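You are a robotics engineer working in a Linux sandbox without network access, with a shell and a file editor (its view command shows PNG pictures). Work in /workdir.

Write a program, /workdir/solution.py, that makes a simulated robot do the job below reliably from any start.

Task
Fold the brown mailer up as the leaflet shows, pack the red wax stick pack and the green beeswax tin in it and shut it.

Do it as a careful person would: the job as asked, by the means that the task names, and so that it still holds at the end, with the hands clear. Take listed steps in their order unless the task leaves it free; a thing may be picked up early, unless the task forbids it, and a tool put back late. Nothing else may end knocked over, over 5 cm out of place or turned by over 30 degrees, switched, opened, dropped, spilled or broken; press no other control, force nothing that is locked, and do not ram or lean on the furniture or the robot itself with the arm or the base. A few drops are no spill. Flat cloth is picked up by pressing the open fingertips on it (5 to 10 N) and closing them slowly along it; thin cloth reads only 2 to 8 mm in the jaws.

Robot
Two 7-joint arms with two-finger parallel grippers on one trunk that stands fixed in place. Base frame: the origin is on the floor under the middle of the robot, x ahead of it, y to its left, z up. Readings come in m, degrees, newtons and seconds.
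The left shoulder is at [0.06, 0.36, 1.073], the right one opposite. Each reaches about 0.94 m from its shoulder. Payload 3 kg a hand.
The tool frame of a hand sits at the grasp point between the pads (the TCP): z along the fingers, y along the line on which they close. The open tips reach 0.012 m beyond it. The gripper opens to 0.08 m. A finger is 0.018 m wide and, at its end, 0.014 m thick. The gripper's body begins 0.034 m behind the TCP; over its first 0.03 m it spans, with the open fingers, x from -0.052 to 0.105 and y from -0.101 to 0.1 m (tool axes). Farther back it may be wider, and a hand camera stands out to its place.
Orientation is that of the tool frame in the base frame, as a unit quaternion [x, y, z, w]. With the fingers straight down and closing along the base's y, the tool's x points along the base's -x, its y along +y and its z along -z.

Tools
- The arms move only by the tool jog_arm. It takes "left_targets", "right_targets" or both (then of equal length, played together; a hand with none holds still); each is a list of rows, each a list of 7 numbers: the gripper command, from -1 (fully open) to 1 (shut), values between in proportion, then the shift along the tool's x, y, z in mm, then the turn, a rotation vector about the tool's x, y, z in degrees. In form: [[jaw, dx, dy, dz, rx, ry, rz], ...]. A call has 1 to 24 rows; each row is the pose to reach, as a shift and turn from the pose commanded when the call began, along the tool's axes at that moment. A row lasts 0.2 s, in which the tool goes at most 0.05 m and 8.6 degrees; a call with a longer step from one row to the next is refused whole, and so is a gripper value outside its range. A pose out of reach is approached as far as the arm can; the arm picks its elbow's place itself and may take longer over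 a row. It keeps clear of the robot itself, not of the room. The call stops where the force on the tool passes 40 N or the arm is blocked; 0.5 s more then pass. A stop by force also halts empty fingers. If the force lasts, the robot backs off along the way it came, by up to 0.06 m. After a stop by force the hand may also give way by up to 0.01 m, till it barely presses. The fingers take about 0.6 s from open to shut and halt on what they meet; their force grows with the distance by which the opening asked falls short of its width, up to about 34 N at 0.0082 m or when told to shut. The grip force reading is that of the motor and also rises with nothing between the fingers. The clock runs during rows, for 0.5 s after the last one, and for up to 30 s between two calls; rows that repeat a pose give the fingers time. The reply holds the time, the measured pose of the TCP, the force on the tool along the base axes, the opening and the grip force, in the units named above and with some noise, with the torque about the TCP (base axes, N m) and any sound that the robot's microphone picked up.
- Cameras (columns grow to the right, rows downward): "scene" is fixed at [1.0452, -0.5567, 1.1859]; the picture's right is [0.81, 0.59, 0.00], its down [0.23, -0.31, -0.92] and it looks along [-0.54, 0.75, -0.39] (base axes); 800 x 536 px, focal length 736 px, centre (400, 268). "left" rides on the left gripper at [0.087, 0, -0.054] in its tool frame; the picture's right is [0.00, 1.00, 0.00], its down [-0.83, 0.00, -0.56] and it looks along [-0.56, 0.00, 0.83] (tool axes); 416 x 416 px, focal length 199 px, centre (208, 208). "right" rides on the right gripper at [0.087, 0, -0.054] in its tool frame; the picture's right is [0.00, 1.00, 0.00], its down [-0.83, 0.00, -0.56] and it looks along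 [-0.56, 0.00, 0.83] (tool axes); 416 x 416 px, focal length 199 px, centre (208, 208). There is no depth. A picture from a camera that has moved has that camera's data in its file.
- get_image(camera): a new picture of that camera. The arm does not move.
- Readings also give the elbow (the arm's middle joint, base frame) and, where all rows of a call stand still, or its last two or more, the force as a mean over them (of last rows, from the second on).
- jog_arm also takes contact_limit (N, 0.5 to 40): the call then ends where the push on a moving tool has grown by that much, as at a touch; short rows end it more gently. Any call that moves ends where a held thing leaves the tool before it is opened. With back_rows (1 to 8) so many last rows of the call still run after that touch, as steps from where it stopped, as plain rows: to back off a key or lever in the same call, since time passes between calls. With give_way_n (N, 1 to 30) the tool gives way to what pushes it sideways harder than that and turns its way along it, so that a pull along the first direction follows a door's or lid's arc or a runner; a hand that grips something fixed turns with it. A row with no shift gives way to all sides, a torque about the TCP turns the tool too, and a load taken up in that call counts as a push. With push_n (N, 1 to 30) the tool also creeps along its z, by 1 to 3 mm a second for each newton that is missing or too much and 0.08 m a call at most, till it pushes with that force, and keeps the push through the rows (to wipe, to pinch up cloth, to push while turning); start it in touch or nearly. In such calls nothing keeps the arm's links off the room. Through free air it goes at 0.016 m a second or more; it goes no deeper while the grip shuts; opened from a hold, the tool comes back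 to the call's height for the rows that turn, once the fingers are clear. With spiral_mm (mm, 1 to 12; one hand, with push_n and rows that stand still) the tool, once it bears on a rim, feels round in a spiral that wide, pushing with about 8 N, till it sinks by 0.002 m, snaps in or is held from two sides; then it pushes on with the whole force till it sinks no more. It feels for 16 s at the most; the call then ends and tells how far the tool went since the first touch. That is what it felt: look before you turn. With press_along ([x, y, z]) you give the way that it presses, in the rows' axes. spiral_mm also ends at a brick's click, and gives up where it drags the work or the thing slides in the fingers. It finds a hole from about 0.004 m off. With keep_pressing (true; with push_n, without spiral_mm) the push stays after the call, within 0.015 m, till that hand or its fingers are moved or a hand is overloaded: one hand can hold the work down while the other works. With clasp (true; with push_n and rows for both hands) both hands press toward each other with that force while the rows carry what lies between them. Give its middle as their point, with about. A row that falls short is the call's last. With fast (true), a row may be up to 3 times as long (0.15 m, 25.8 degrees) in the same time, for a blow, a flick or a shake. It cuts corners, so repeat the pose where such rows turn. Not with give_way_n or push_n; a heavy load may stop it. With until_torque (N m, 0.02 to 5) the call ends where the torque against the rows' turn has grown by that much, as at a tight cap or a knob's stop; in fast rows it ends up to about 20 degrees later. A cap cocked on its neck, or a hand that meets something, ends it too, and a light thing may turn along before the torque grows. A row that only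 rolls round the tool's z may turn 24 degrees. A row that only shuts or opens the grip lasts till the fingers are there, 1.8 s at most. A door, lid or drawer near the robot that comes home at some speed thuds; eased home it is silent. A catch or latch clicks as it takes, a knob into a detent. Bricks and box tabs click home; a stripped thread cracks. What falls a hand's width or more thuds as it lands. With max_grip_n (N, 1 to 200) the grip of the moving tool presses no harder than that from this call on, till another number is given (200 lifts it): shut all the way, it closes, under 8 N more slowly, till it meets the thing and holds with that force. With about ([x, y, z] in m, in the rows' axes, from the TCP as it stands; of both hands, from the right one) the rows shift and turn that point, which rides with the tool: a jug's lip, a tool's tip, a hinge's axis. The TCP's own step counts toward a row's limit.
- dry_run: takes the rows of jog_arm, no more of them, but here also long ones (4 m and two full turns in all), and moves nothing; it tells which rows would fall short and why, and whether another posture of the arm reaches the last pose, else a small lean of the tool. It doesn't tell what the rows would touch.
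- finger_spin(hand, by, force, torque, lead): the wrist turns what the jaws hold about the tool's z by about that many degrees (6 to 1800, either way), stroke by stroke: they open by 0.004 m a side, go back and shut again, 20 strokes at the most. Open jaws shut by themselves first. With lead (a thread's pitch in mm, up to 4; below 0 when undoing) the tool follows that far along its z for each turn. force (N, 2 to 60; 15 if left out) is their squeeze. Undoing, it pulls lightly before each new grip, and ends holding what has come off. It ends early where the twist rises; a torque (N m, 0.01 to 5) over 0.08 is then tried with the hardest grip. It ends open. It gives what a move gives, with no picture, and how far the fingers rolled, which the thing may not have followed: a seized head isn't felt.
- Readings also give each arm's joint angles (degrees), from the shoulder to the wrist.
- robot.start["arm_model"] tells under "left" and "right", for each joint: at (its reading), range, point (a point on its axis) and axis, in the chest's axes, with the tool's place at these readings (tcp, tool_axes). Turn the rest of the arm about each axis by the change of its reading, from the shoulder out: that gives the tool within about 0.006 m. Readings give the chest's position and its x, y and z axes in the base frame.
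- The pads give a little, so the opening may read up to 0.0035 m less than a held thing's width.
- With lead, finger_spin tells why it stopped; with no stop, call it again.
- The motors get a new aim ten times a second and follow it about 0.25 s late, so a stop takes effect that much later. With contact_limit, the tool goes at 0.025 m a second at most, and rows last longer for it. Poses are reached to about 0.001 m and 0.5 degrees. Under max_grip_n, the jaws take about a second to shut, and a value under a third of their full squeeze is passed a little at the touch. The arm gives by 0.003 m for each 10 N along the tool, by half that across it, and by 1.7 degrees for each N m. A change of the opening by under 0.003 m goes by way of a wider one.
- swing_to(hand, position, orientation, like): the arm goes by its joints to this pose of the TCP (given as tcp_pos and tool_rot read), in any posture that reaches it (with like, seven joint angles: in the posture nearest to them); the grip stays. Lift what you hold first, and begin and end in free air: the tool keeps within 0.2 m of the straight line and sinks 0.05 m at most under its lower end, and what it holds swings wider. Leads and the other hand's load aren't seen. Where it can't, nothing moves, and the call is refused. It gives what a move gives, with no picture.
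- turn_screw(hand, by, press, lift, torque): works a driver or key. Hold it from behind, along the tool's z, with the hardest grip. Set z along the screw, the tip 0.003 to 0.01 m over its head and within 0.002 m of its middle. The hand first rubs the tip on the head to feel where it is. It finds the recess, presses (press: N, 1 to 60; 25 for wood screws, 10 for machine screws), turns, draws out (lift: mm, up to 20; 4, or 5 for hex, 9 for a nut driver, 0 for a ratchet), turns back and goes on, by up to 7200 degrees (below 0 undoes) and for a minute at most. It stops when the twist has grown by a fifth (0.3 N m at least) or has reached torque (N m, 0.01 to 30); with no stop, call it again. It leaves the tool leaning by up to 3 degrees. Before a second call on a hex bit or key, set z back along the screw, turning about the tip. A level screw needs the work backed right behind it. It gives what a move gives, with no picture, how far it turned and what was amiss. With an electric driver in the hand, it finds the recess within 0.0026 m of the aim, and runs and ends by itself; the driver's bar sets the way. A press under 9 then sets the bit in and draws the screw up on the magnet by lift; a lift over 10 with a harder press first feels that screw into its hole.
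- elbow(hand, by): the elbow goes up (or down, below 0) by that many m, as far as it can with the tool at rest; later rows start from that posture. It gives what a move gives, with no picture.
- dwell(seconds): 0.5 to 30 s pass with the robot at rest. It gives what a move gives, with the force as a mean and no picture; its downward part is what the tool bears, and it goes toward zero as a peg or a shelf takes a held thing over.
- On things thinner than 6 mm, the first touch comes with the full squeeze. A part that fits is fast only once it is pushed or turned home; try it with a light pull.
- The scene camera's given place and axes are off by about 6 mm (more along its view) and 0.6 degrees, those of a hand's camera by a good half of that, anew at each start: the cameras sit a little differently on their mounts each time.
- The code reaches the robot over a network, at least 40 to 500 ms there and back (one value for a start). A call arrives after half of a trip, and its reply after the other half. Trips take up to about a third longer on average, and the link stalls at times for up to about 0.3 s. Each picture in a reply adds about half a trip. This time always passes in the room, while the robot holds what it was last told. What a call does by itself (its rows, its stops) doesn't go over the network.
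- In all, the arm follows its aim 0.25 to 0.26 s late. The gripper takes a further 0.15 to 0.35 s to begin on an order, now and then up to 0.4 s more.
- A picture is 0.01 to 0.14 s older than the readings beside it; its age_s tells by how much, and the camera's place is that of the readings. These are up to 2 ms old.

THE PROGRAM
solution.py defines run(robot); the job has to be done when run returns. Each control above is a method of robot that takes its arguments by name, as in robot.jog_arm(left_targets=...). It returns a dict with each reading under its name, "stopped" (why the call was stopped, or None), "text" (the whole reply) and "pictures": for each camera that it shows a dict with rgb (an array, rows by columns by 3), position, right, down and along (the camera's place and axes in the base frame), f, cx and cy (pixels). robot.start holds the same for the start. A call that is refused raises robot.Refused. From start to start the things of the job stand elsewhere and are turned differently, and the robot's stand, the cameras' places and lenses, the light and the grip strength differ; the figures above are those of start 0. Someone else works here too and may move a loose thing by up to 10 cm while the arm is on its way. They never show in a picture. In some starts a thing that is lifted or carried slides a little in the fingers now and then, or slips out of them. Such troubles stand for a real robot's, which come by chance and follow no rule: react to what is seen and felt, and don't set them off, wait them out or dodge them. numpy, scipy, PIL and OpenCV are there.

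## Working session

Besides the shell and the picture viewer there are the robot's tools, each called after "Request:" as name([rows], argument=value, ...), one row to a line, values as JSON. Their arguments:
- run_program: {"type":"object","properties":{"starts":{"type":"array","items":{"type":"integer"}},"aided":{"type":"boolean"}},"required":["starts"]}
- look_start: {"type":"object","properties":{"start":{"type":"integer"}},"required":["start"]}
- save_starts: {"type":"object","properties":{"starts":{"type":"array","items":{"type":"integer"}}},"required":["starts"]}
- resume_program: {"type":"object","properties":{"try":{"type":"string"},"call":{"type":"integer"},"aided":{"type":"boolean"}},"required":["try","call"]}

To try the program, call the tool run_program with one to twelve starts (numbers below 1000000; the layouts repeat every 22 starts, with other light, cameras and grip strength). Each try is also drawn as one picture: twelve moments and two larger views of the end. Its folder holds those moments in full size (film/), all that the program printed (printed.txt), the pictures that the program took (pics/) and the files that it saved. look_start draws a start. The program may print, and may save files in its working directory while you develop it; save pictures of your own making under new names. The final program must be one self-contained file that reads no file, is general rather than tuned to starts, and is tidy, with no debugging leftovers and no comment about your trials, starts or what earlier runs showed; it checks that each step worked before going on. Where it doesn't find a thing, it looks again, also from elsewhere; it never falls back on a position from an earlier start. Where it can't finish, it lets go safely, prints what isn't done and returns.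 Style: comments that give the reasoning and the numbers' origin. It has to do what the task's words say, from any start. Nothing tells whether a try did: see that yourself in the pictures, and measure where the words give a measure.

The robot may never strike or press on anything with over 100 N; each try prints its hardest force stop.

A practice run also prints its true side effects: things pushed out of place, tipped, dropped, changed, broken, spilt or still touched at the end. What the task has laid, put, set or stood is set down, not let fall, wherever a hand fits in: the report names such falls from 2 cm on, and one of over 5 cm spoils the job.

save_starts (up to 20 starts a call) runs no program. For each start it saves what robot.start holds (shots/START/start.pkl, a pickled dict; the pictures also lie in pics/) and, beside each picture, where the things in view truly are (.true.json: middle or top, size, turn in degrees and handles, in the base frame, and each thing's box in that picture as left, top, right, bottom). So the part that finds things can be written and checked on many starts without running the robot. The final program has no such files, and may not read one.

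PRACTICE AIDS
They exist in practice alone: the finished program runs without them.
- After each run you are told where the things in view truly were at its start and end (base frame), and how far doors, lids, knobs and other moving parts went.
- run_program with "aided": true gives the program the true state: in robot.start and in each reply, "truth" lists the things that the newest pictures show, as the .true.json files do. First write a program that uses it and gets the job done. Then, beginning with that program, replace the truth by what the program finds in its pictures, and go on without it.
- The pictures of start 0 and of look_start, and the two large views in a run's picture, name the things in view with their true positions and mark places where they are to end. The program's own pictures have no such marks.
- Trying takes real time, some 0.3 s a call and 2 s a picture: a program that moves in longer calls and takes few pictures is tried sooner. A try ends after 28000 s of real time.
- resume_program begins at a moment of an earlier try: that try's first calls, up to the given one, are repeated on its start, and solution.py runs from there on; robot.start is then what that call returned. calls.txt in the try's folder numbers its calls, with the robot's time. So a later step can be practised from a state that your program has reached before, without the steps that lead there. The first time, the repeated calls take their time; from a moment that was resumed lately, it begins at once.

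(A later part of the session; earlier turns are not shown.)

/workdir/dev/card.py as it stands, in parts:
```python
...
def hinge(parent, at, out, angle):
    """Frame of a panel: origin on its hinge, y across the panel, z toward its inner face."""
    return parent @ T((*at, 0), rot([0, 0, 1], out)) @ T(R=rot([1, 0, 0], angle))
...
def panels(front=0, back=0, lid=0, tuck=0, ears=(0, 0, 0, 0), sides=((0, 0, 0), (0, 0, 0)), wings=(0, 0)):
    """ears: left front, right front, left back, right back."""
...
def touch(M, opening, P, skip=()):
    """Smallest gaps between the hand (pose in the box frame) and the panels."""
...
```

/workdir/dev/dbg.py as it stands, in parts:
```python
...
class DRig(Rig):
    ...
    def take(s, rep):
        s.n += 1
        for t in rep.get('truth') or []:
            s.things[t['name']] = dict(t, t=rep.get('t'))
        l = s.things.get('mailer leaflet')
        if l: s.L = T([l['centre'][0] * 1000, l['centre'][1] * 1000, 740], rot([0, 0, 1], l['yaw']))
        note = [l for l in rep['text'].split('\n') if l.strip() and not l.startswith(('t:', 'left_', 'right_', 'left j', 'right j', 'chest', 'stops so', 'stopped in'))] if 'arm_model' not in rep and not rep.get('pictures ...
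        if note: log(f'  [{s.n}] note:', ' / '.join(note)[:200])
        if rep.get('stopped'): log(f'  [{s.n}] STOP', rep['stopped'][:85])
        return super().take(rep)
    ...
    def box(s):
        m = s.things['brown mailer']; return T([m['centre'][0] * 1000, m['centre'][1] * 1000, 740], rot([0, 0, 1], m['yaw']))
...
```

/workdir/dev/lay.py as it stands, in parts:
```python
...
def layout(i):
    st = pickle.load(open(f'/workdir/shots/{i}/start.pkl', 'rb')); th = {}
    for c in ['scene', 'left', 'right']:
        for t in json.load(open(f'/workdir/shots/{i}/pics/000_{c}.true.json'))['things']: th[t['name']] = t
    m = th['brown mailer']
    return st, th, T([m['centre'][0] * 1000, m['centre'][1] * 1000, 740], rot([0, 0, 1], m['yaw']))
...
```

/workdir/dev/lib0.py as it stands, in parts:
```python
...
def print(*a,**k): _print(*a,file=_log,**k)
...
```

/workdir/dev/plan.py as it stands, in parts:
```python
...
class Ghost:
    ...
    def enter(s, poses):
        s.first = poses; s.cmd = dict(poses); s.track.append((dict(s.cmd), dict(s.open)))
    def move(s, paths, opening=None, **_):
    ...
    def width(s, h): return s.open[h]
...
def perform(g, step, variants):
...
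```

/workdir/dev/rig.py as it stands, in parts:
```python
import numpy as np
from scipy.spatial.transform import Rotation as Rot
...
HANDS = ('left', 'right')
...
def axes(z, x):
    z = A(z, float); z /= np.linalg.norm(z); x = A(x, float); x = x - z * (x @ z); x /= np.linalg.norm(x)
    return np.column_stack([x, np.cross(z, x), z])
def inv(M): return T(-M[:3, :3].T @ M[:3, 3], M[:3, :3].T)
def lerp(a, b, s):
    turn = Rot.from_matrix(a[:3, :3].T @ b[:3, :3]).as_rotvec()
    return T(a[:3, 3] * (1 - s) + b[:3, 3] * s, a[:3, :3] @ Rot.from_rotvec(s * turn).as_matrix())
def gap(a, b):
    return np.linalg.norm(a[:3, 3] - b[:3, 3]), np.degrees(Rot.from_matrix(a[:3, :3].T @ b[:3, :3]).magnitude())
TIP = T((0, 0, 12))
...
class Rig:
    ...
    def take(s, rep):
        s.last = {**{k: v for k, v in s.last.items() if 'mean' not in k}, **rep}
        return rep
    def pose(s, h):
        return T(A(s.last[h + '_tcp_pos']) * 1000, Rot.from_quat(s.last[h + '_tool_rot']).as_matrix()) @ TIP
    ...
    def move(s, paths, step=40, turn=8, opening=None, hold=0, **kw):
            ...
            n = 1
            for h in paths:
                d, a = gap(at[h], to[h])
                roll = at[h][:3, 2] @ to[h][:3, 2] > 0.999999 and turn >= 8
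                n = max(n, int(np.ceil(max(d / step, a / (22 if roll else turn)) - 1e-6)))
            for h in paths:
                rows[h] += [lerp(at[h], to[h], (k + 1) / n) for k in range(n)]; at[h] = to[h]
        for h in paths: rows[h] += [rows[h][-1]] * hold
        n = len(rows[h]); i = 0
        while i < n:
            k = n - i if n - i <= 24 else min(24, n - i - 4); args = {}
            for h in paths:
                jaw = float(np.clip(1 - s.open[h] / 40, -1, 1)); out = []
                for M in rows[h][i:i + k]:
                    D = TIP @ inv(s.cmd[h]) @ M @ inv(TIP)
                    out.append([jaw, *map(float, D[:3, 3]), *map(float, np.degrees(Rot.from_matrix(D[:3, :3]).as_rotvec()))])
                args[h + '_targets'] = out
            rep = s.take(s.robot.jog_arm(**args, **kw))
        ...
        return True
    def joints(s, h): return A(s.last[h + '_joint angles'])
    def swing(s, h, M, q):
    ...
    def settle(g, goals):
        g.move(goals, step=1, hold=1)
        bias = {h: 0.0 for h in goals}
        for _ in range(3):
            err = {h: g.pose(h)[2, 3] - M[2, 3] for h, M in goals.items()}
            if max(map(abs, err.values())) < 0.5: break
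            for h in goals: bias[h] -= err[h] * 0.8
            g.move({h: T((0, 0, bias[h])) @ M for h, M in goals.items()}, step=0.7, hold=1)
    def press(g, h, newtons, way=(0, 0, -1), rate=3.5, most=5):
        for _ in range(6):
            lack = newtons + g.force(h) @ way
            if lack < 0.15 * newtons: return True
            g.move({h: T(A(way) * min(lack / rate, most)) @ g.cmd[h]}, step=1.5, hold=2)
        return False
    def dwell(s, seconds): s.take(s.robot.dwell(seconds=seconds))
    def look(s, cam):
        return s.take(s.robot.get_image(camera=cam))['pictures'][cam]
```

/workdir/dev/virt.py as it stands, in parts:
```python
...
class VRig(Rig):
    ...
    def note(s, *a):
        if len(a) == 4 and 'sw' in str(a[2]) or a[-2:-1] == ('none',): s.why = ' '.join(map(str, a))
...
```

View /workdir/start0/pics/000_scene.png

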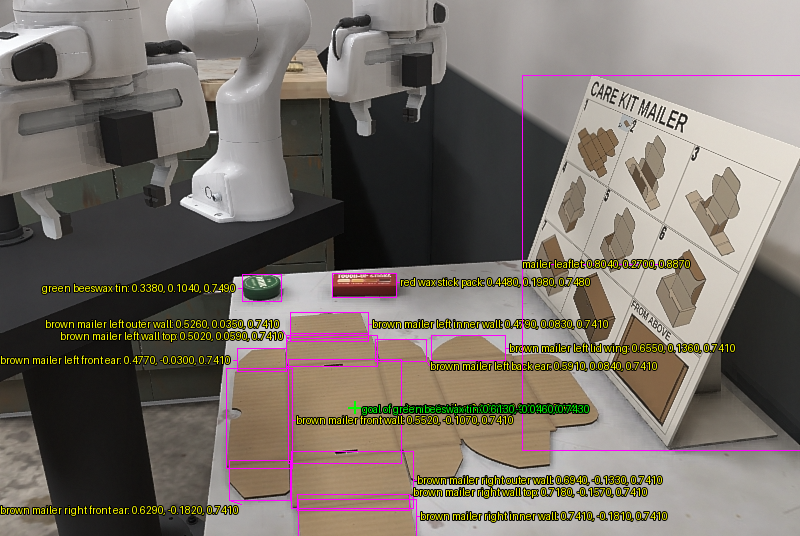

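```bash
cd /workdir/dev; cp fold.py fold_v2.py; cat lay.py; cat > fold.py <<'EOF'
from plan import *
CARD = 3.0
def other(h): return HANDS[h == 'left']
def fingers(B, p, lean=0, cam=-1, edge=0, off=0):
    """Hand that closes along X, leans toward +Y by lean, has its camera toward cam*Y; the tip's edge on side edge*Y, off mm along X, is at p."""
    R = axes((0, -sd(lean), -cd(lean)), (0, cam, 0))
    return B @ T(A(p, float) - R[:, 0] * 9 * edge * cam - A([off, 0, 0]), R)
def sideways(B, side): return B @ T(R=rot([0, 0, 1], -90 * side))
def on_wall(hinge, out, r, a):
    """(y, z) of the outer face of a panel hinged at y=hinge that lay toward out*Y, r from the hinge, folded by a."""
    return hinge + out * (r * cd(a) + 1.5 * sd(a)), 1.5 + r * sd(a) - 1.5 * cd(a)
def up(M, z): return T((0, 0, z)) @ M
def front_wall(g, B, H):
    P = other(H)
    hold = lambda z, y=16: fingers(B, (0, y, z), 20, 1, 1)
    def push(r, a, lean, x=0): return fingers(B, (x, *on_wall(-51.5, -1, r, a)), -lean, -1, 1)
    x = 45 if P == 'right' else -45
    g.enter({P: fingers(B, (0, -140, 150), 0, -1, 1), H: hold(150, 60)})
    g.move({H: [hold(40), hold(9)], P: [fingers(B, (0, -125, 40), 0, -1, 1), fingers(B, (0, -118, 7), 0, -1, 1)]}, opening={H: 60, P: 40})
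    g.move({H: hold(1), P: fingers(B, (0, -118, 3), 0, -1, 1)}, step=1.2, hold=2)
    g.press(H, 20); g.move({H: T(-2.6 * B[:3, 1]) @ g.cmd[H]}, step=1); g.st('press')
    g.settle({P: fingers(B, (0, -116, 0.7), 0, -1, 1)})
    g.press(P, 11, B[:3, 1], 2.3, 8); g.st('squeeze')
    r = min(55.5, -51.5 - ((inv(B) @ g.cmd[P])[1, 3] + 9)); g.note('r', r)
    g.move({P: [push(r - d, a, 0) for d, a in ((0, 2), (0, 5), (0, 10), (1, 20), (1, 30), (1, 40), (0, 50))]}, step=8, hold=1); g.st('50')
    g.move({P: [push(62, 48, 0), push(70, 40, 5), push(70, 15, 20, x), push(64, 11, 20, x)]}, step=12); g.st('let go')
    g.move({P: [push(r, a, l, x) for r, a, l in ((57, 13, 20), (54, 22, 20), (52, 35, 22), (50, 50, 26), (47, 65, 28))]}, step=6)
    g.move({P: [push(45, a, 28, x) for a in (80, 95, 110, 122)]}, step=12, hold=2); g.st('122')
    g.move({P: [push(45, a, 28, x) for a in (105, 90, 75, 60, 48)]}, step=12)
    g.move({P: [push(70, 42, 20, x), fingers(B, (0, -120, 130), -10)], H: [hold(20), hold(130, 110)]}); g.st('free', 'scene')
def back_start(g, B, H):
    P = other(H)
    hold = lambda z: fingers(B, (0, 106, z), 28, 1, 1)
    def lift(r, a, lean): return fingers(B, (0, *on_wall(51.5, -1, r, a)), -lean, 1, 1)
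    g.enter({P: fingers(B, (0, -120, 150), 0, 1), H: hold(130)})
    g.move({H: [hold(40), hold(9)], P: [fingers(B, (0, -85, 40), 0, 1, 1), fingers(B, (0, -80, 7), 0, 1, 1)]}, opening={H: 60, P: 40})
    g.move({H: hold(1), P: fingers(B, (0, -80, 3), 0, 1, 1)}, step=1.5, hold=1)
    g.press(H, 20); g.move({H: T(-2.6 * B[:3, 1]) @ g.cmd[H]}, step=1); g.st('press')
    g.move({P: fingers(B, (0, -57, 3), 0, 1, 1)}, step=5)
    g.settle({P: fingers(B, (0, -56, 0.7), 0, 1, 1)})
    g.press(P, 9, B[:3, 1], 2.3, 8); g.st('squeeze')
    r = min(101, 51.5 - ((inv(B) @ g.cmd[P])[1, 3] + 9)); g.note('r', r)
    g.move({P: [lift(r - d, a, l) for d, a, l in ((0, 1.5, 0), (0, 4, 0), (0, 10, 0), (1, 20, 0), (1, 30, 4))]}, step=10); g.st('30', 'scene')
    g.move({P: [lift(r - d, a, l) for d, a, l in ((1, 40, 8), (1, 50, 12), (0, 60, 16), (0, 68, 18), (0, 78, 20))]}, step=10); g.dwell(4); g.st('75', 'scene')
    g.move({P: [lift(r + 2, 60, 20), lift(r + 4, 45, 20), lift(125, 38, 15)]}, step=12); g.st('free', 'scene')
    g.move({H: [hold(15), fingers(B, (0, 160, 90), 15, 1, 1), fingers(B, (0, 170, 220), 0, 1, 1)], P: [lift(160, 38, 10), fingers(B, (0, -120, 170), 0, 1), fingers(B, (0, -120, 220), 0, 1)]}, step=25); g.st('off', 'scene')
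def side_hold(B, m, a, z=0):
    y, zz = on_wall(51.5, -1, 87, a)
    return fingers(sideways(B, m), (-m * (y + 42), 185, zz + 3 + z), 20, 1, 1)
def behind_tuck(B, a, lean, cam, out=0):
    """The finger's face, 22 mm above its tip, at the tuck flap's edge."""
    return fingers(B, (0, 51.5 + 214.5 * cd(a) + out - 22 * sd(lean), 214.5 * sd(a) - 22 * cd(lean)), lean, cam, -1)
def behind(B, r, a, lean, cam=1): return fingers(B, (0, *on_wall(51.5, 1, r, a)), lean, cam, -1)
def back_more(g, B, H, m, cam):
    P = other(H); hold = lambda *a: side_hold(B, m, *a)
    g.enter({P: hold(50, 140), H: fingers(B, (0, 200, 240), 0, cam)})
    g.move({P: hold(50, 10), H: g.cmd[H]}, opening={P: 56, H: 0})
    g.move({P: [hold(a) for a in (45, 35, 25, 15, 5)]}, step=8); g.move({P: hold(0, -2)}, step=1.2, hold=2)
    g.press(P, 24); g.st('side', 'left')
    g.move({H: [up(behind_tuck(B, 33, 5, cam, 24), 60), behind_tuck(B, 33, 10, cam, 20)]}, step=30)
    g.move({H: [behind_tuck(B, a, l, cam) for a, l in ((35, 24), (45, 25), (55, 25), (65, 20), (78, 15), (90, 12))] + [behind(B, 190, a, l, cam) for a, l in ((102, 8), (115, 2), (126, 0))]}, step=18); g.dwell(3); g.st('126', 'scene')
    g.move({H: [behind(B, 195, a, l, cam) for a, l in ((110, 6), (92, 16), (75, 25), (58, 30))] + [fingers(B, (0, 190, 250), 0, cam)]}, step=30); g.st('free', 'scene')
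def back_wall(g, B, H):
    push = lambda *a: behind(B, *a)
    g.enter({H: fingers(B, (0, 190, 250), 0, 1)})
    g.move({H: [fingers(B, (0, 175, 160), 15, 1), fingers(B, (0, 130, 80), 38, 1), push(50, 62, 45)]}, step=25); g.st('behind', 'scene')
    g.move({H: [push(50, a, l) for a, l in ((80, 45), (95, 36), (110, 25), (128, 18))]}, step=10); g.move({H: push(50, 141, 12)}, step=3, hold=1); g.st('141')
    g.press(H, 19, B[:3, :3] @ (0, -sd(146), cd(146)), 2, 4); g.dwell(5); g.st('152', 'scene')
    g.move({H: [push(50, a, l) for a, l in ((140, 14), (130, 18), (110, 28), (90, 40), (75, 45))]}, step=8, hold=2); g.st('rel', 'scene')
    g.move({H: [fingers(B, (0, 120, 80), 35, 1), fingers(B, (0, 150, 160), 15, 1), fingers(B, (0, 150, 270), 0, 1)]})
def let_go(g, h, z=200): g.move({h: [up(g.cmd[h], 10), up(g.cmd[h], z)]})
def drag(g, B, B2, h, m, a=62):
    def at(F, r):
        return F @ T((25, -51.5 - r * cd(a), 1.5 + r * sd(a)), axes((0, cd(a), -sd(a)), (m, 0, 0)))
    g.enter({h: up(at(B, 80), 60)})
    g.move({h: [at(B, 80), at(B, 40)]}, opening=36, step=25)
    g.move({h: g.cmd[h]}, opening=0, max_grip_n=20); g.st('pinched')
    g.move({h: [up(at(B, 40), 1), up(at(B2, 40), 1), at(B2, 40)]}, step=8, turn=3, hold=1); g.st('dragged', 'scene')
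    g.move({h: g.cmd[h]}, opening=36)
    g.move({h: [at(B2, 80), up(at(B2, 80), 60)]}, step=25)
def flap_hold(B, m, z=0): return fingers(sideways(B, m), (0, 168, CARD + z), 20, 1, 1)
def hold_flap(g, B, h, m):
    g.move({h: flap_hold(B, m, 7)}, opening=64); g.move({h: flap_hold(B, m, -2)}, step=1.2, hold=2); g.press(h, 25)
def front_more(g, B, P, m):
    def push(r, a, lean): return fingers(B, (m * 20, *on_wall(-51.5, -1, r, a)), -lean, -1, 1)
    g.move({P: [push(85, 30, 20), push(52, 35, 24)] + [push(45, a, 28) for a in (50, 65, 80, 95, 110, 128)]}, step=12, opening=40); g.move({P: push(45, 141, 28)}, step=3, hold=1)
    g.press(P, 20, B[:3, :3] @ (0, sd(146), cd(146)), 2, 4); g.dwell(5); g.st('152', P)
    g.move({P: [push(45, a, 28) for a in (140, 130, 115, 100, 85, 66)]}, step=8); g.st('rel', P)
    g.move({P: fingers(B, (m * 60, -120, 110), -10)})
def inner_finger(B, m, p, lean=0, yaw=0):
    """Open hand on side m, camera to the front, whose inner fingertip's middle is at p (mirrored for m < 0)."""
    R = rot([0, 0, 1], m * yaw) @ axes((0, sd(lean), -cd(lean)), (0, -1, 0))
    return B @ T(A(p, float) * (m, 1, 1) + 47 * m * np.sign(R[0, 1]) * R[:, 1], R)
def on_ear(B, m, end, e, r=36, off=0):
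    lean, yaw, z = (31, np.clip(45 - 0.6 * (e + 15), 0, 45), 25) if end > 0 else (0, 0, 22)
    n = A([sd(e), end * cd(e)]); depth = 7 * abs(n @ (cd(yaw), sd(yaw))) + 9 * cd(lean) * abs(n @ (-sd(yaw), cd(yaw)))
    return inner_finger(B, m, (*((85, end * 51.5) + r * A([cd(e), -end * sd(e)]) + n * (1.5 + depth + off)), z), lean, yaw)
def ears(g, B, P, m):
    for end, first in ((1, -30), (-1, -50)):
        at = lambda *a: on_ear(B, m, end, *a)
        if end > 0: g.move({P: [inner_finger(B, m, (175, -20, 100), 20, 20), inner_finger(B, m, (165, 72, 28), 31, 45), at(first, 60), at(first, 40)]}, opening=80, step=30)
        else: g.move({P: [up(at(first, 50), 60), at(first, 40)]}, step=30)
        g.st('at ear', 'scene')
        g.move({P: [at(e) for e in (*range(first + 15, 150, 15), 155, 163)]}, step=9); g.dwell(4); g.st('163', 'scene')
        g.move({P: [at(e) for e in (150, 135, 120, 105, 90, 75)]}, step=8)
        g.move({P: [at(60, 60), inner_finger(B, m, (150, 0, 85), 10)]}, step=25); g.st('free', 'scene')
def first_ears(g, B, P, m):
    H = other(P)
    g.enter({H: flap_hold(B, -m, 130), P: fingers(B, (m * 20, -140, 130), 0, -1, 1)})
    hold_flap(g, B, H, -m); front_more(g, B, P, m); ears(g, B, P, m)
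    g.move({P: up(g.cmd[P], 60), H: [up(g.cmd[H], 10), up(g.cmd[H], 130)]})
def second_ears(g, B, P, m):
    H = other(P)
    g.enter({H: flap_hold(B, -m, 130), P: inner_finger(B, m, (170, -20, 140))})
    hold_flap(g, B, H, -m); ears(g, B, P, m); upright(g, B, P, m); lift_side(g, B, P, m, H); roll(g, B, P, m)
def upright(g, B, P, m):
    at = lambda r, a: fingers(B, (m * 35, *on_wall(-51.5, -1, r, a)), -15, -1, 1)
    g.move({P: [fingers(B, (m * 60, -95, 100), -15), at(50, 62)]}, opening=40); g.move({P: [at(48, 80), at(46, 96)]}, step=4, hold=2); g.move({P: at(46, 82)}, step=3); g.st('front up', 'scene')
    g.move({P: [fingers(B, (m * 35, -80, 90), -15), fingers(B, (0, -20, 250)), fingers(B, (0, 140, 250), 10), behind(B, 195, 68, 20, -1)]})
    g.move({P: [behind(B, 195, 82, 12, -1), behind(B, 195, 96, 5, -1)]}, step=10, hold=2); g.move({P: behind(B, 195, 85, 10, -1)}, step=6); g.st('back up', 'scene')
    g.move({P: [fingers(B, (0, 90, 250)), fingers(B, (m * 240, 0, 250))]})
ROLL = 44
def side(B, m, x, z, lean, y=-22):
    """Hand on side m that closes along X and leans outward, the middle between its tips at (m*x, y, z)."""
    return B @ T((m * x, y, z), axes((-m * sd(lean), 0, -cd(lean)), (0, -1, 0)))
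def on_flap(B, m, outer, bend, r, lean):
    """The inner fingertip on the inner wall's outer face, r from its hinge."""
    a = outer + 2 * bend
    p = A([88.3, 1.5]) + sum(l * A([cd(t), sd(t)]) for l, t in ((61.1, outer), (6.7, outer + bend), (r, a)))
    n = A([sd(a), -cd(a)]); u = A([cd(lean), -sd(lean)])
    return side(B, m, *(p + n * (1.5 + 7 * abs(n @ u)) + u * (ROLL / 2 + 7)), lean)
def astride(B, m, z, lean, opening=ROLL, x=91):
    """The outer finger's inner corner on the upright outer wall."""
    return side(B, m, x - opening / 2 * cd(lean), z + opening / 2 * sd(lean), lean)
def lift_side(g, B, P, m, H):
    edge = lambda x, z: side(B, m, x + ROLL / 2 + 14, z, 0)
    g.move({P: [edge(220, 60), edge(220, 7)], H: T(2.6 * m * B[:3, 0]) @ g.cmd[H]}, opening={P: ROLL})
    g.move({P: edge(220, 3)}, step=1.5); g.settle({P: edge(219, 0.7)})
    g.press(P, 10, -m * B[:3, 0], 2.3, 8); g.st('squeeze')
    r = min(54, m * (inv(B) @ g.cmd[P])[0, 3] - ROLL / 2 - 14 - 156.1); g.note('r', r)
    toggle = lambda a: edge(149.4 + 6.7 * cd(a / 2) + r * cd(a) + .8 * sd(a), 1.5 + 6.7 * sd(a / 2) + r * sd(a) - .8 * cd(a))
    g.move({P: [toggle(a) for a in (4, 10, 20, 32, 45, 58, 70)]}, step=8, hold=1); g.st('70', P)
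    g.move({P: [edge(182, 62), edge(205, 55), edge(222, 30), edge(219, 4)]}, step=15); g.st('let go', P)
    g.move({P: [edge(213, 4), edge(208, 12), edge(201, 24), edge(192, 38), edge(180, 55)]}, step=7); g.st('pass 2', P)
    g.move({P: [edge(160, 78), edge(131, 98)]}, step=10); g.st('upright', 'scene')
def roll(g, B, h, m):
    g.move({h: [on_flap(B, m, 70, 25, 42, 20), on_flap(B, m, 86, 33, 35, 30), astride(B, m, 42, 30)]}, step=8); g.st('level', 'scene')
    g.move({h: [astride(B, m, 34, 20), astride(B, m, 24, 8)]}, step=4, turn=3); g.st('down', 'scene')
    for w, lean in ((33, 4), (22, 0), (12, 0)):
        g.move({h: astride(B, m, 24, lean, w, 90)}, opening=w, step=3, hold=2); g.st(f'w{w} {g.width(h):.1f}', 'scene')
def finish(g, B, h, m):
    g.move({h: g.cmd[h]}, opening=0, max_grip_n=20, hold=2); g.st(f'shut {g.width(h):.1f}', 'scene')
    g.move({h: g.cmd[h]}, opening=ROLL, hold=2); g.st('open', 'scene')
    g.move({h: [up(g.cmd[h], 70), side(B, m, 196, 105, 0)]}, step=25); g.st('off', 'scene')
def roles(B):
    return HANDS if B[1, 0] > -sd(85) and B[0, 0] > 0 else HANDS[::-1]
EOF
cat > t1.py <<'EOF'
from fold import *
from card import *
from lay import *
I=np.eye(4)
for end,first in ((1,-30),(-1,-50)):
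  for e in (first,-15,15,45,75,105,135,163):
    E=(-25,e if end<0 else -25,-20,e if end>0 else 88)
    print(end,e,touch(on_ear(I,1,end,e),80,panels(88,88,ears=E),skip=[('pad','RB' if end>0 else 'RF')]))
P=panels(88,88,ears=(-25,-25,-20,-20))
ws=[fingers(I,(60,-120,110),-10),inner_finger(I,1,(175,-20,100),20,20),inner_finger(I,1,(165,72,28),31,45),on_ear(I,1,1,-30,60),on_ear(I,1,1,-30,40)]
for a,b in zip(ws,ws[1:]):
    for t in (0,.33,.67): print('app',touch(lerp(a,b,t),80,P))
P=panels(88,88,ears=(-25,-25,-20,88))
ws=[on_ear(I,1,1,75),on_ear(I,1,1,60,60),inner_finger(I,1,(150,0,85),10),up(on_ear(I,1,-1,-50,50),60),on_ear(I,1,-1,-50,40)]
for a,b in zip(ws,ws[1:]):
    for t in (0,.33,.67): print('ret',touch(lerp(a,b,t),80,P))
for i in range(22):
    st,th,B=layout(i); l=th.get('mailer leaflet'); L=inv(B)@T([l['centre'][0]*1000,l['centre'][1]*1000,740],rot([0,0,1],l['yaw']))
    c=[(L@A([x,-60,0,1]))[:2].round() for x in (-210,210)]
    print(i,c,[(inv(B)@A([*(A(th[n]['centre'])*1000),1]))[:2].round() for n in ('red wax stick pack','green beeswax tin') if n in th])
EOF
python3 t1.py
```

```text
import pickle, json
from arm import *
np.set_printoptions(precision=1, suppress=True, linewidth=180)
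def layout(i):
    st = pickle.load(open(f'/workdir/shots/{i}/start.pkl', 'rb')); th = {}
    for c in ['scene', 'left', 'right']:
        for t in json.load(open(f'/workdir/shots/{i}/pics/000_{c}.true.json'))['things']: th[t['name']] = t
    m = th['brown mailer']
    return st, th, T([m['centre'][0] * 1000, m['centre'][1] * 1000, 740], rot([0, 0, 1], m['yaw']))
def goto(a, q, goal):
    """Follow a straight line to goal; the spin goes the way that keeps j7 in range. Returns q, err."""
    M = a.fk(q)[0]; best = None
    spin = np.degrees(np.arctan2(M[:3, 1] @ goal[:3, 0], M[:3, 0] @ goal[:3, 0]))
    for sp in (spin, spin - 360 * np.sign(spin)):
        flat = goal @ T(R=rot([0, 0, 1], -sp)); qq = q; n = int(max(gap(M, flat)[0] / 40, gap(M, flat)[1] / 8, abs(sp) / 20)) + 1
        for k in range(1, n + 1): qq, e = a.ik(qq, lerp(M, flat, k / n) @ T(R=rot([0, 0, 1], sp * k / n)))
        if best is None or e < best[1] - 1: best = qq, e
        if e < 1: break
    return best
1 -30 body/Rwing -11 shank/RB -9 shank/Rwing 4
1 -15 shank/RB -10 body/Rwing 1 shank/Rwing 10
1 15 shank/RB -7 body/Rwing 14 body/RB 16
1 45 shank/RB -6 pad/Rinner 17 pad/Router 17
1 75 shank/RB 0 cam/RF 10 pad/Rinner 17
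1 105 shank/RB 3 cam/RF 9 body/RF 15
1 135 cam/RF 6 shank/RB 8 body/RF 17
1 163 cam/RF -2 box/Rwing 7 box/lid 11
-1 -50 shank/RF 1 body/RF 8 body/front 16
-1 -15 shank/RF 0 body/front 7 body/RF 8
-1 15 shank/RF -5 body/front 6 body/RF 7
-1 45 shank/RF -6 body/front 7 body/RF 7
-1 75 shank/RF -6 body/RF 7 body/front 16
-1 105 shank/RF -6 body/RF 7 pad/RB 10
-1 135 shank/RF 0 body/RF 7 pad/RB 16
-1 163 shank/RF 0 body/RF 7 body/front 8
app pad/RF 68 pad/front 75 shank/RF 85
app pad/front 53 pad/RF 55 shank/front 72
app pad/front 40 pad/RF 41 shank/front 60
app body/front 76 shank/front 78 pad/RF 79
app body/front 57 pad/Rwing 58 box/Rwing 60
app pad/RB 38 body/Rwing 41 pad/Rinner 45
app pad/Rtop 23 pad/Rinner 25 pad/RB 25
app pad/RB 17 body/Rwing 20 shank/RB 21
app body/Rwing 9 shank/RB 13 pad/RB 13
app body/Rwing -2 shank/RB 6 pad/RB 10
app body/Rwing -4 shank/RB 1 pad/RB 3
app body/Rwing -8 shank/RB -5 pad/RB -3
ret shank/RB 6 pad/RB 9 cam/RF 10
ret shank/RB 12 body/RF 15 pad/RB 16
ret body/RF 12 body/front 13 pad/Rinner 17
ret body/RF 9 body/front 9 pad/Rinner 17
ret body/RF 26 body/front 27 pad/RB 38
ret body/Rwing 48 body/front 48 box/Rwing 49
ret body/Rwing 45 body/lid 50 shank/Rwing 50
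ret pad/RF 38 pad/front 45 shank/front 45
ret pad/RF 24 pad/front 30 shank/front 42
ret pad/RF 33 pad/front 40 shank/RF 47
ret pad/RF 20 shank/RF 31 pad/front 34
ret pad/RF 16 shank/RF 18 body/RF 29
0 [array([-296.,  295.]), array([124., 310.])] [array([-289.,   60.]), array([-301.,  -84.])]Traceback (most recent call last):
  File "/workdir/dev/t1.py", line 18, in <module>
    st,th,B=layout(i); l=th.get('mailer leaflet'); L=inv(B)@T([l['centre'][0]*1000,l['centre'][1]*1000,740],rot([0,0,1],l['yaw']))
                                                               ~^^^^^^^^^^
TypeError: 'NoneType' object is not subscriptable
```

```bash
cd /workdir/dev; sed -i 's/for end, first in ((1, -30), (-1, -50)):/for end, first in ((1, -20), (-1, -50)):/' fold.py; cat > exp.py <<'EOF'
from dbg import *
from fold import *
def fresh(g):
    g.look('scene'); g.B=g.box(); return g.B
def run(robot):
    g=DRig(robot); B=fresh(g)
    perform(g, front_wall, [(B, h) for h in roles(B)]); B=fresh(g)
    perform(g, back_start, [(B, h) for h in roles(B)]); B=fresh(g)
    args = perform(g, back_more, [(B, h, m * (1 if h == 'left' else -1), cam) for cam in (1,-1) for m in (1, -1) for h in roles(B)])
    perform(g, back_wall, [args[:2]]); let_go(g, other(args[1])); B=fresh(g); g.st('walls')
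    B2=T((566,-55,740),rot([0,0,1],-90))
    perform(g, drag, [(B,B2,h,m) for h in HANDS[::-1] for m in (1,-1)]); B=fresh(g); g.st('CHECKPOINT dragged')
    perform(g, first_ears, [(B,'right',1)]); B=fresh(g); g.st('CHECKPOINT ears')
    perform(g, second_ears, [(B,'left',-1)]); g.st('CHECKPOINT rolled')
    finish(g,B,'left',-1)
EOF
```

```text
(no output)
```

Request:
run_program(starts=[16], aided=true)

```text
start 16: the program ran to its end; ended at 26 s after 14 calls; force stops 1, the hardest at 40 N; side effects: kit box is still touched; picture: runs/034_start16/film.png
truly, at the start (base frame, m): brown mailer middle [0.532, -0.045, 0.741], turned -43.0 degrees; red wax stick pack middle [0.471, 0.191, 0.748], turned 27.0 degrees; brown mailer inside top [0.534, -0.042, 0.743], turned -43.0 degrees; green beeswax tin middle [0.334, 0.148, 0.749], turned -48.0 degrees; brown mailer right front ear middle [0.556, -0.177, 0.741], turned to -0.0 degrees (shut 90.0, open 0.0); brown mailer front wall middle [0.476, -0.105, 0.741], turned to 0.0 degrees (shut 90.0, open 0.0); brown mailer right outer wall middle [0.619, -0.126, 0.741], turned to -0.0 degrees (shut 90.0, open 0.0); brown mailer right wall top middle [0.644, -0.149, 0.741], turned to -0.0 degrees (shut 90.0, open 0.0); brown mailer right inner wall middle [0.668, -0.171, 0.741], turned to -0.0 degrees (shut 90.0, open 0.0); brown mailer left lid wing middle [0.569, 0.142, 0.741], turned to 0.0 degrees (shut 90.0, open 0.0); brown mailer left back ear middle [0.507, 0.087, 0.741], turned to 0.0 degrees (shut 90.0, open 0.0); brown mailer right back ear middle [0.665, -0.059, 0.741], turned to 0.0 degrees (shut 90.0, open 0.0); mailer leaflet middle [0.778, 0.236, 0.887], turned -47.0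 degrees; brown mailer left inner wall middle [0.395, 0.081, 0.741], turned to -0.0 degrees (shut 90.0, open 0.0); brown mailer left front ear middle [0.398, -0.032, 0.741], turned to -0.0 degrees (shut 90.0, open 0.0); brown mailer back wall middle [0.587, 0.015, 0.741], turned to -0.0 degrees (shut 90.0, open 0.0)
truly, at the end (base frame, m): brown mailer middle [0.533, -0.044, 0.741], turned -43.0 degrees; red wax stick pack middle [0.471, 0.191, 0.748], turned 27.0 degrees; brown mailer inside top [0.536, -0.041, 0.743], turned -43.0 degrees; green beeswax tin middle [0.334, 0.148, 0.749], turned -48.0 degrees; brown mailer front wall middle [0.479, -0.103, 0.751], turned to 18.3 degrees (shut 90.0, open 0.0); brown mailer back wall middle [0.589, 0.016, 0.741], turned to 0.0 degrees (shut 90.0, open 0.0); brown mailer right outer wall middle [0.621, -0.125, 0.742], turned to 0.0 degrees (shut 90.0, open 0.0); brown mailer left front ear middle [0.401, -0.029, 0.751], turned to 0.0 degrees (shut 90.0, open 0.0); brown mailer left outer wall middle [0.446, 0.037, 0.742], turned to 0.2 degrees (shut 90.0, open 0.0); brown mailer right front ear middle [0.558, -0.175, 0.751], turned to 0.0 degrees (shut 90.0, open 0.0); brown mailer right back ear middle [0.667, -0.058, 0.742], turned to 0.0 degrees (shut 90.0, open 0.0); brown mailer left back ear middle [0.509, 0.088, 0.742], turned to 0.0 degrees (shut 90.0, open 0.0); brown mailer lid middle [0.644, 0.075, 0.742], turned to 0.0 degrees (shut 90.0, open 0.0); brown mailer right wall top middle [0.645, -0.148, 0.742], turned to -0.0 degrees (shut 90.0, open 0.0); brown mailer left wall top middle [0.421, 0.06, 0.742], turned to -0.0 degrees (shut 90.0, open 0.0); brown mailer right lid wing middle [0.717, 0.008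, 0.742], turned to 0.0 degrees (shut 90.0, open 0.0)
truly, parts that move: brown mailer right front ear turns from 90 (shut) to 0 (open) degrees: -0 at the start, -0 to -0 on the way, 0 at the end; brown mailer front wall turns from 90 (shut) to 0 (open) degrees: 0 at the start, 0 to 45.7 on the way, 18.3 at the end; brown mailer right outer wall turns from 90 (shut) to 0 (open) degrees: -0 at the start, -0 to -0 on the way, 0 at the end; brown mailer right wall top turns from 90 (shut) to 0 (open) degrees: -0 at the start, -0 to -0 on the way, -0 at the end; brown mailer right inner wall turns from 90 (shut) to 0 (open) degrees: -0 at the start, -0 to -0 on the way, -0 at the end; brown mailer left lid wing turns from 90 (shut) to 0 (open) degrees: 0 at the start, 0 to 0 on the way, 0 at the end; brown mailer left back ear turns from 90 (shut) to 0 (open) degrees: 0 at the start, 0 to 0 on the way, 0 at the end; brown mailer right back ear turns from 90 (shut) to 0 (open) degrees: 0 at the start, 0 to 0 on the way, 0 at the end
failed
```

```bash
cd /workdir; dev/L 30; cat runs/034_start16/calls.txt | cut -c1-160 | tail -5; grep -h "let go" runs/02[2-6]*/log.txt | cut -c1-200
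```

```text
== 034_start16 19:18:24
front_wall 34 L 50 R 45lim c 39 sw [40, 40] ['left']
[8] 16s press l(0.3,7.6,5.8|-6,4,18) r(-0.3,-128,2.9|-0,-0,-1)  box(0,0,1) 0 t0
[11] 21s squeeze l(0.5,7.5,5.8|-5,5,18) r(-0.3,-122,0.4|0,-12,3)  box(0,0,1) 0 t0
r 55.5
[12] 24s 50 l(1.6,9.4,5.8|-2,9,16) r(-0.1,-100,45|1,-14,9) F=46 box(1,2,1) 0 t0
  [13] STOP stopped in row 4 (left hand): the force on the tool passed its limit at 40 N (the rea
[14] 25s failed l(1.6,8.3,6.4|-1,-2,4) r(0.1,-108,45|-0,1,-1) F=18? box(0,1,1) 0 t0?
10 19.5 s jog_arm
11 21.0 s jog_arm
12 24.1 s jog_arm
13 25.4 s jog_arm
14 25.6 s get_image
[14] 29s let go l(1.6,9.5,6.0|-2,7,18) r(45,-123,9.7|-0,0,-0) F=18 box(1,2,1) 0 t0
```

```bash
cd /workdir; grep -rh "passed its limit" runs/*/printed.txt runs/*/log.txt 2>/dev/null | sed 's/^.*STOP//' | cut -c1-400 | sort | uniq -c | sort -rn | head -20; python3 - <<'EOF'
import pickle,glob
seen=set()
for f in glob.glob('/workdir/runs/*/rec.pkl'):
    try: r=pickle.load(open(f,'rb'))
    except Exception as e: continue
    for x in r:
        rep=x if isinstance(x,dict) else x[-1]
        s=rep.get('stopped') if isinstance(rep,dict) else None
        if s:
            import re; k=re.sub(r'[-\d.]+','#',s)
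            if k not in seen: seen.add(k); print(f[14:17],s,'||',[l for l in rep['text'].split('\n') if l.startswith('stops so')])
EOF
```

```text
      2   stopped: stopped in row 6 (left hand): the force on the tool passed its limit at 40 N (the readings
      1  stopped in row 7 (left hand): the force on the tool passed its limit at 40 N (the rea
      1  stopped in row 4 (right hand): the force on the tool passed its limit at 40 N (the re
      1  stopped in row 4 (left hand): the force on the tool passed its limit at 41 N (the rea
      1  stopped in row 4 (left hand): the force on the tool passed its limit at 40 N (the rea
      1  stopped in row 3 (right hand): the force on the tool passed its limit at 40 N (the re
      1  stopped in row 3 (left hand): the force on the tool passed its limit at 40 N (the rea
      1   stopped: stopped in row 7 (left hand): the force on the tool passed its limit at 40 N (the readings
      1   stopped: stopped in row 6 (left hand): the force on the tool passed its limit at 42 N (the readings
      1   stopped: stopped in row 4 (right hand): the force on the tool passed its limit at 40 N (the reading
      1   stopped: stopped in row 4 (left hand): the force on the tool passed its limit at 44 N (the readings
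      1   stopped: stopped in row 2 (left hand): the force on the tool passed its limit at 40 N (the readings
      1   stopped: stopped in row 11 (left hand): the force on the tool passed its limit at 40 N (the reading
      1   stopped: stopped in row 10 (left hand): the force on the tool passed its limit at 46 N (the reading
      1   stopped: stopped in row 1 (left hand): the force on the tool passed its limit at 40 N (the readings
      1   note:  ['stops so far: 1, the hardest at 40 N\nstopped in row 1 (left hand): the force on the tool passed its limit at 40 N (the readings are from after the stop); the commanded pose is now the measured one']
```

```bash
cd /workdir; grep -rh -o "stopped in row.*" runs/*/log.txt runs/*/printed.txt | sed 's/[0-9.]\+/#/g' | cut -c1-330 | sort | uniq -c | sort -rn | head; grep -h "note:" runs/0[23]*/log.txt | sed 's/.*note://; s/[0-9.]\+/#/g' | sort | uniq -c | sort -rn | head; grep -B3 "STOP" runs/0[23]*/log.txt | cut -c1-170 | head -50
```

```text
      7 stopped in row # (left hand): the force on the tool passed its limit at # N (the readings
      4 stopped in row # (left hand): the force on the tool passed its limit at # N (the rea
      2 stopped in row # (right hand): the force on the tool passed its limit at # N (the re
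      2 stopped in row # (right hand): the force on the tool changed by as much as was asked; the commanded pose now lies on the row's line, as far along as the tool got
      2 stopped in row # (left hand): the force on the tool passed its limit at # N (the reading
      1 stopped in row # (right hand): the force on the tool passed its limit at # N (the reading
      1 stopped in row # (right hand): the force on the tool changed by as much as was asked; the commanded pose now lies on the row's line, as far along as the tool got"]
      1 stopped in row # (right hand): the force on the tool changed by as much as was asked; the 
      1 stopped in row # (right hand): the arm was blocked (forearm on the other arm); the co
      1 stopped in row # (left hand): the force on the tool passed its limit at # N (the readings are from after the stop); the commanded pose is now the measured one']
runs/025_start16/log.txt-[36] 122s free l(-2.3,200,260|-1,1,0) r(177,7.4,5.9|-4,-6,25) B=50? F=81? box(1,-0,2) 0 t0?
runs/025_start16/log.txt-back_wall 36 L 50 R 50 c 72 sw [26] ['left', 1]
runs/025_start16/log.txt-[39] 132s 85 l(1.0,67,183|0,1,0) r(177,7.6,5.9|-3,-4,24) B=85? F=81? lid=4? box(1,-0,2) 0 t0?
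runs/025_start16/log.txt:  [40] STOP stopped in row 7 (left hand): the force on the tool passed its limit at 40 N (the rea
--
runs/031_start16/log.txt-[20] 266s free l(-196,-22,105|1,-0,-1) r(196,-22,105|1,1,0) B=79? F=74? lbe=76? lfe=73? liw=50? low=49? rbe=79? rfe=73? riw=50? row=50? box(1,-2,
runs/031_start16/log.txt-roll 36 L 50 R 50 c 102 sw [40, 40] ['left', -1]
runs/031_start16/log.txt-[24] 274s up l(-85,-22,73|-0,-1,6) r(125,-22,31|1,1,1) B=74 F=71? lbe=89? lfe=89? liw=66? low=89? lwt=5? rbe=82? rfe=82? riw=56? row=71? rwt=2? b
runs/031_start16/log.txt:  [25] STOP stopped in row 4 (left hand): the force on the tool passed its limit at 41 N (the rea
--
runs/034_start16/log.txt-[11] 21s squeeze l(0.5,7.5,5.8|-5,5,18) r(-0.3,-122,0.4|0,-12,3)  box(0,0,1) 0 t0
runs/034_start16/log.txt-r 55.5
runs/034_start16/log.txt-[12] 24s 50 l(1.6,9.4,5.8|-2,9,16) r(-0.1,-100,45|1,-14,9) F=46 box(1,2,1) 0 t0
runs/034_start16/log.txt:  [13] STOP stopped in row 4 (left hand): the force on the tool passed its limit at 40 N (the rea
```

```bash
cd /workdir/dev; python3 - <<'EOF'
s=open('rig.py').read()
old=s[s.index("        n = len(rows[h]); i = 0\n"):s.index("    def joints(s, h)")]
new='''        n = len(rows[h]); i = 0; jolts = 0
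        while i < n:
            k = n - i if n - i <= 24 else min(24, n - i - 4); before = dict(s.cmd)
            stopped = s.jog({h: rows[h][i:i + k] for h in paths}, **kw)
            if stopped and 'passed its limit' in stopped:
                row = re.search(r'row (\\d+)', stopped); done = int(row[1]) - 1 if row else k - 1
                holder = not any(h + ' hand' in stopped for h in paths)
                jolts += 1 if holder else 2
                if jolts > 3: return False
                if done: before.update({h: rows[h][i + done - 1] for h in paths})
                m = min(24, int(max(gap(s.cmd[h], before[h])[0] for h in HANDS) / 1.5) + 2)
                if s.jog({h: [lerp(s.cmd[h], before[h], (j + 1) / m) for j in range(m)] for h in HANDS}): return False
                k = done
            elif stopped: return False
            i += k
        return True
    def jog(s, rows, **kw):
        args = {}
        for h, poses in rows.items():
            jaw = float(np.clip(1 - s.open[h] / 40, -1, 1)); args[h + '_targets'] = []
            for M in poses:
                D = TIP @ inv(s.cmd[h]) @ M @ inv(TIP)
                args[h + '_targets'].append([jaw, *map(float, D[:3, 3]), *map(float, np.degrees(Rot.from_matrix(D[:3, :3]).as_rotvec()))])
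        stopped = s.take(s.robot.jog_arm(**args, **kw))['stopped']
        for h in rows: s.cmd[h] = rows[h][-1]
        if stopped:
            for h in (HANDS if 'passed its limit' in stopped else rows): s.cmd[h] = s.pose(h)
        for h in rows:
            d, a = gap(s.cmd[h], s.pose(h))
            if d > 14 or a > 5: s.cmd[h] = s.pose(h); stopped = 'fell short'
        return stopped
'''
s=s.replace(old,new).replace("import numpy as np","import re\nimport numpy as np",1)
open('rig.py','w').write(s)
s=open('fold.py').read()
s=s.replace("g.move({P: [push(62, 48, 0), push(70, 40, 5), push(70, 15, 20, x), push(64, 11, 20, x)]}, step=12)","g.move({P: [push(57, 49, 0), push(59, 48, 0), push(62, 47, 0), push(70, 40, 5), push(70, 15, 20, x), push(64, 11, 20, x)]}, step=12)")
open('fold.py','w').write(s)
s=open('dbg.py').read()
s=s.replace("rep['stopped'][:85]","rep['stopped'].replace('the force on the tool passed its limit','limit').replace('(the readings are from after the stop); the commanded pose is now the measured one','')[:150]")
open('dbg.py','w').write(s)
EOF
```

```text
(no output)
```

Request:
run_program(starts=[16], aided=true)

```text
start 16: the program ran to its end; ended at 340 s after 165 calls; force stops 6, the hardest at 40 N; side effects: kit box right inner is still touched; kit wax is still touched; picture: runs/035_start16/film.png
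truly, at the start (base frame, m): brown mailer middle [0.532, -0.045, 0.741], turned -43.0 degrees; red wax stick pack middle [0.471, 0.191, 0.748], turned 27.0 degrees; brown mailer inside top [0.534, -0.042, 0.743], turned -43.0 degrees; green beeswax tin middle [0.334, 0.148, 0.749], turned -48.0 degrees; brown mailer right front ear middle [0.556, -0.177, 0.741], turned to -0.0 degrees (shut 90.0, open 0.0); brown mailer front wall middle [0.476, -0.105, 0.741], turned to 0.0 degrees (shut 90.0, open 0.0); brown mailer right outer wall middle [0.619, -0.126, 0.741], turned to -0.0 degrees (shut 90.0, open 0.0); brown mailer right wall top middle [0.644, -0.149, 0.741], turned to -0.0 degrees (shut 90.0, open 0.0); brown mailer right inner wall middle [0.668, -0.171, 0.741], turned to -0.0 degrees (shut 90.0, open 0.0); brown mailer left lid wing middle [0.569, 0.142, 0.741], turned to 0.0 degrees (shut 90.0, open 0.0); brown mailer left back ear middle [0.507, 0.087, 0.741], turned to 0.0 degrees (shut 90.0, open 0.0); brown mailer right back ear middle [0.665, -0.059, 0.741], turned to 0.0 degrees (shut 90.0, open 0.0); mailer leaflet middle [0.778, 0.236, 0.887], turned -47.0 degrees; brown mailer left inner wall middle [0.395, 0.081, 0.741], turned to -0.0 degrees (shut 90.0, open 0.0); brown mailer left front ear middle [0.398, -0.032, 0.741], turned to -0.0 degrees (shut 90.0, open 0.0); brown mailer back wall middle [0.587, 0.015, 0.741], turned to -0.0 degrees (shut 90.0, open 0.0)
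truly, at the end (base frame, m): brown mailer middle [0.535, -0.045, 0.742], turned -43.0 degrees; red wax stick pack middle [0.471, 0.191, 0.748], turned 27.0 degrees; brown mailer inside top [0.538, -0.042, 0.743], turned -43.0 degrees; green beeswax tin middle [0.337, 0.144, 0.749], turned -49.0 degrees; brown mailer right wall top middle [0.647, -0.148, 0.742], turned to -0.4 degrees (shut 90.0, open 0.0); brown mailer right inner wall middle [0.671, -0.171, 0.741], turned to 0.4 degrees (shut 90.0, open 0.0); brown mailer right outer wall middle [0.622, -0.125, 0.742], turned to 0.0 degrees (shut 90.0, open 0.0); brown mailer left inner wall middle [0.399, 0.082, 0.742], turned to 0.8 degrees (shut 90.0, open 0.0); brown mailer right front ear middle [0.559, -0.177, 0.742], turned to 0.0 degrees (shut 90.0, open 0.0); brown mailer right back ear middle [0.669, -0.058, 0.742], turned to 0.1 degrees (shut 90.0, open 0.0); brown mailer left wall top middle [0.423, 0.059, 0.742], turned to -0.8 degrees (shut 90.0, open 0.0); brown mailer left outer wall middle [0.448, 0.036, 0.742], turned to 0.1 degrees (shut 90.0, open 0.0); brown mailer left front ear middle [0.401, -0.031, 0.742], turned to 0.0 degrees (shut 90.0, open 0.0); brown mailer right lid wing middle [0.718, 0.007, 0.742], turned to 0.1 degrees (shut 90.0, open 0.0); brown mailer left back ear middle [0.511, 0.088, 0.742], turned to 0.1 degrees (shut 90.0, open 0.0); brown mailer front wall middle [0.479, -0.104, 0.742], turned to 0.1 degrees (shut 90.0, open 0.0)
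truly, parts that move: brown mailer right front ear turns from 90 (shut) to 0 (open) degrees: -0 at the start, -0 to -0 on the way, 0 at the end; brown mailer front wall turns from 90 (shut) to 0 (open) degrees: 0 at the start, 0 to 1.1 on the way, 0.1 at the end; brown mailer right outer wall turns from 90 (shut) to 0 (open) degrees: -0 at the start, -0.1 to 0.2 on the way, 0 at the end; brown mailer right wall top turns from 90 (shut) to 0 (open) degrees: -0 at the start, -0.8 to -0 on the way, -0.4 at the end; brown mailer right inner wall turns from 90 (shut) to 0 (open) degrees: -0 at the start, -0 to 0.9 on the way, 0.4 at the end; brown mailer left lid wing turns from 90 (shut) to 0 (open) degrees: 0 at the start, 0 to 0.2 on the way, 0.2 at the end; brown mailer left back ear turns from 90 (shut) to 0 (open) degrees: 0 at the start, 0 to 0.2 on the way, 0.1 at the end; brown mailer right back ear turns from 90 (shut) to 0 (open) degrees: 0 at the start, 0 to 0.1 on the way, 0.1 at the end
failed
```

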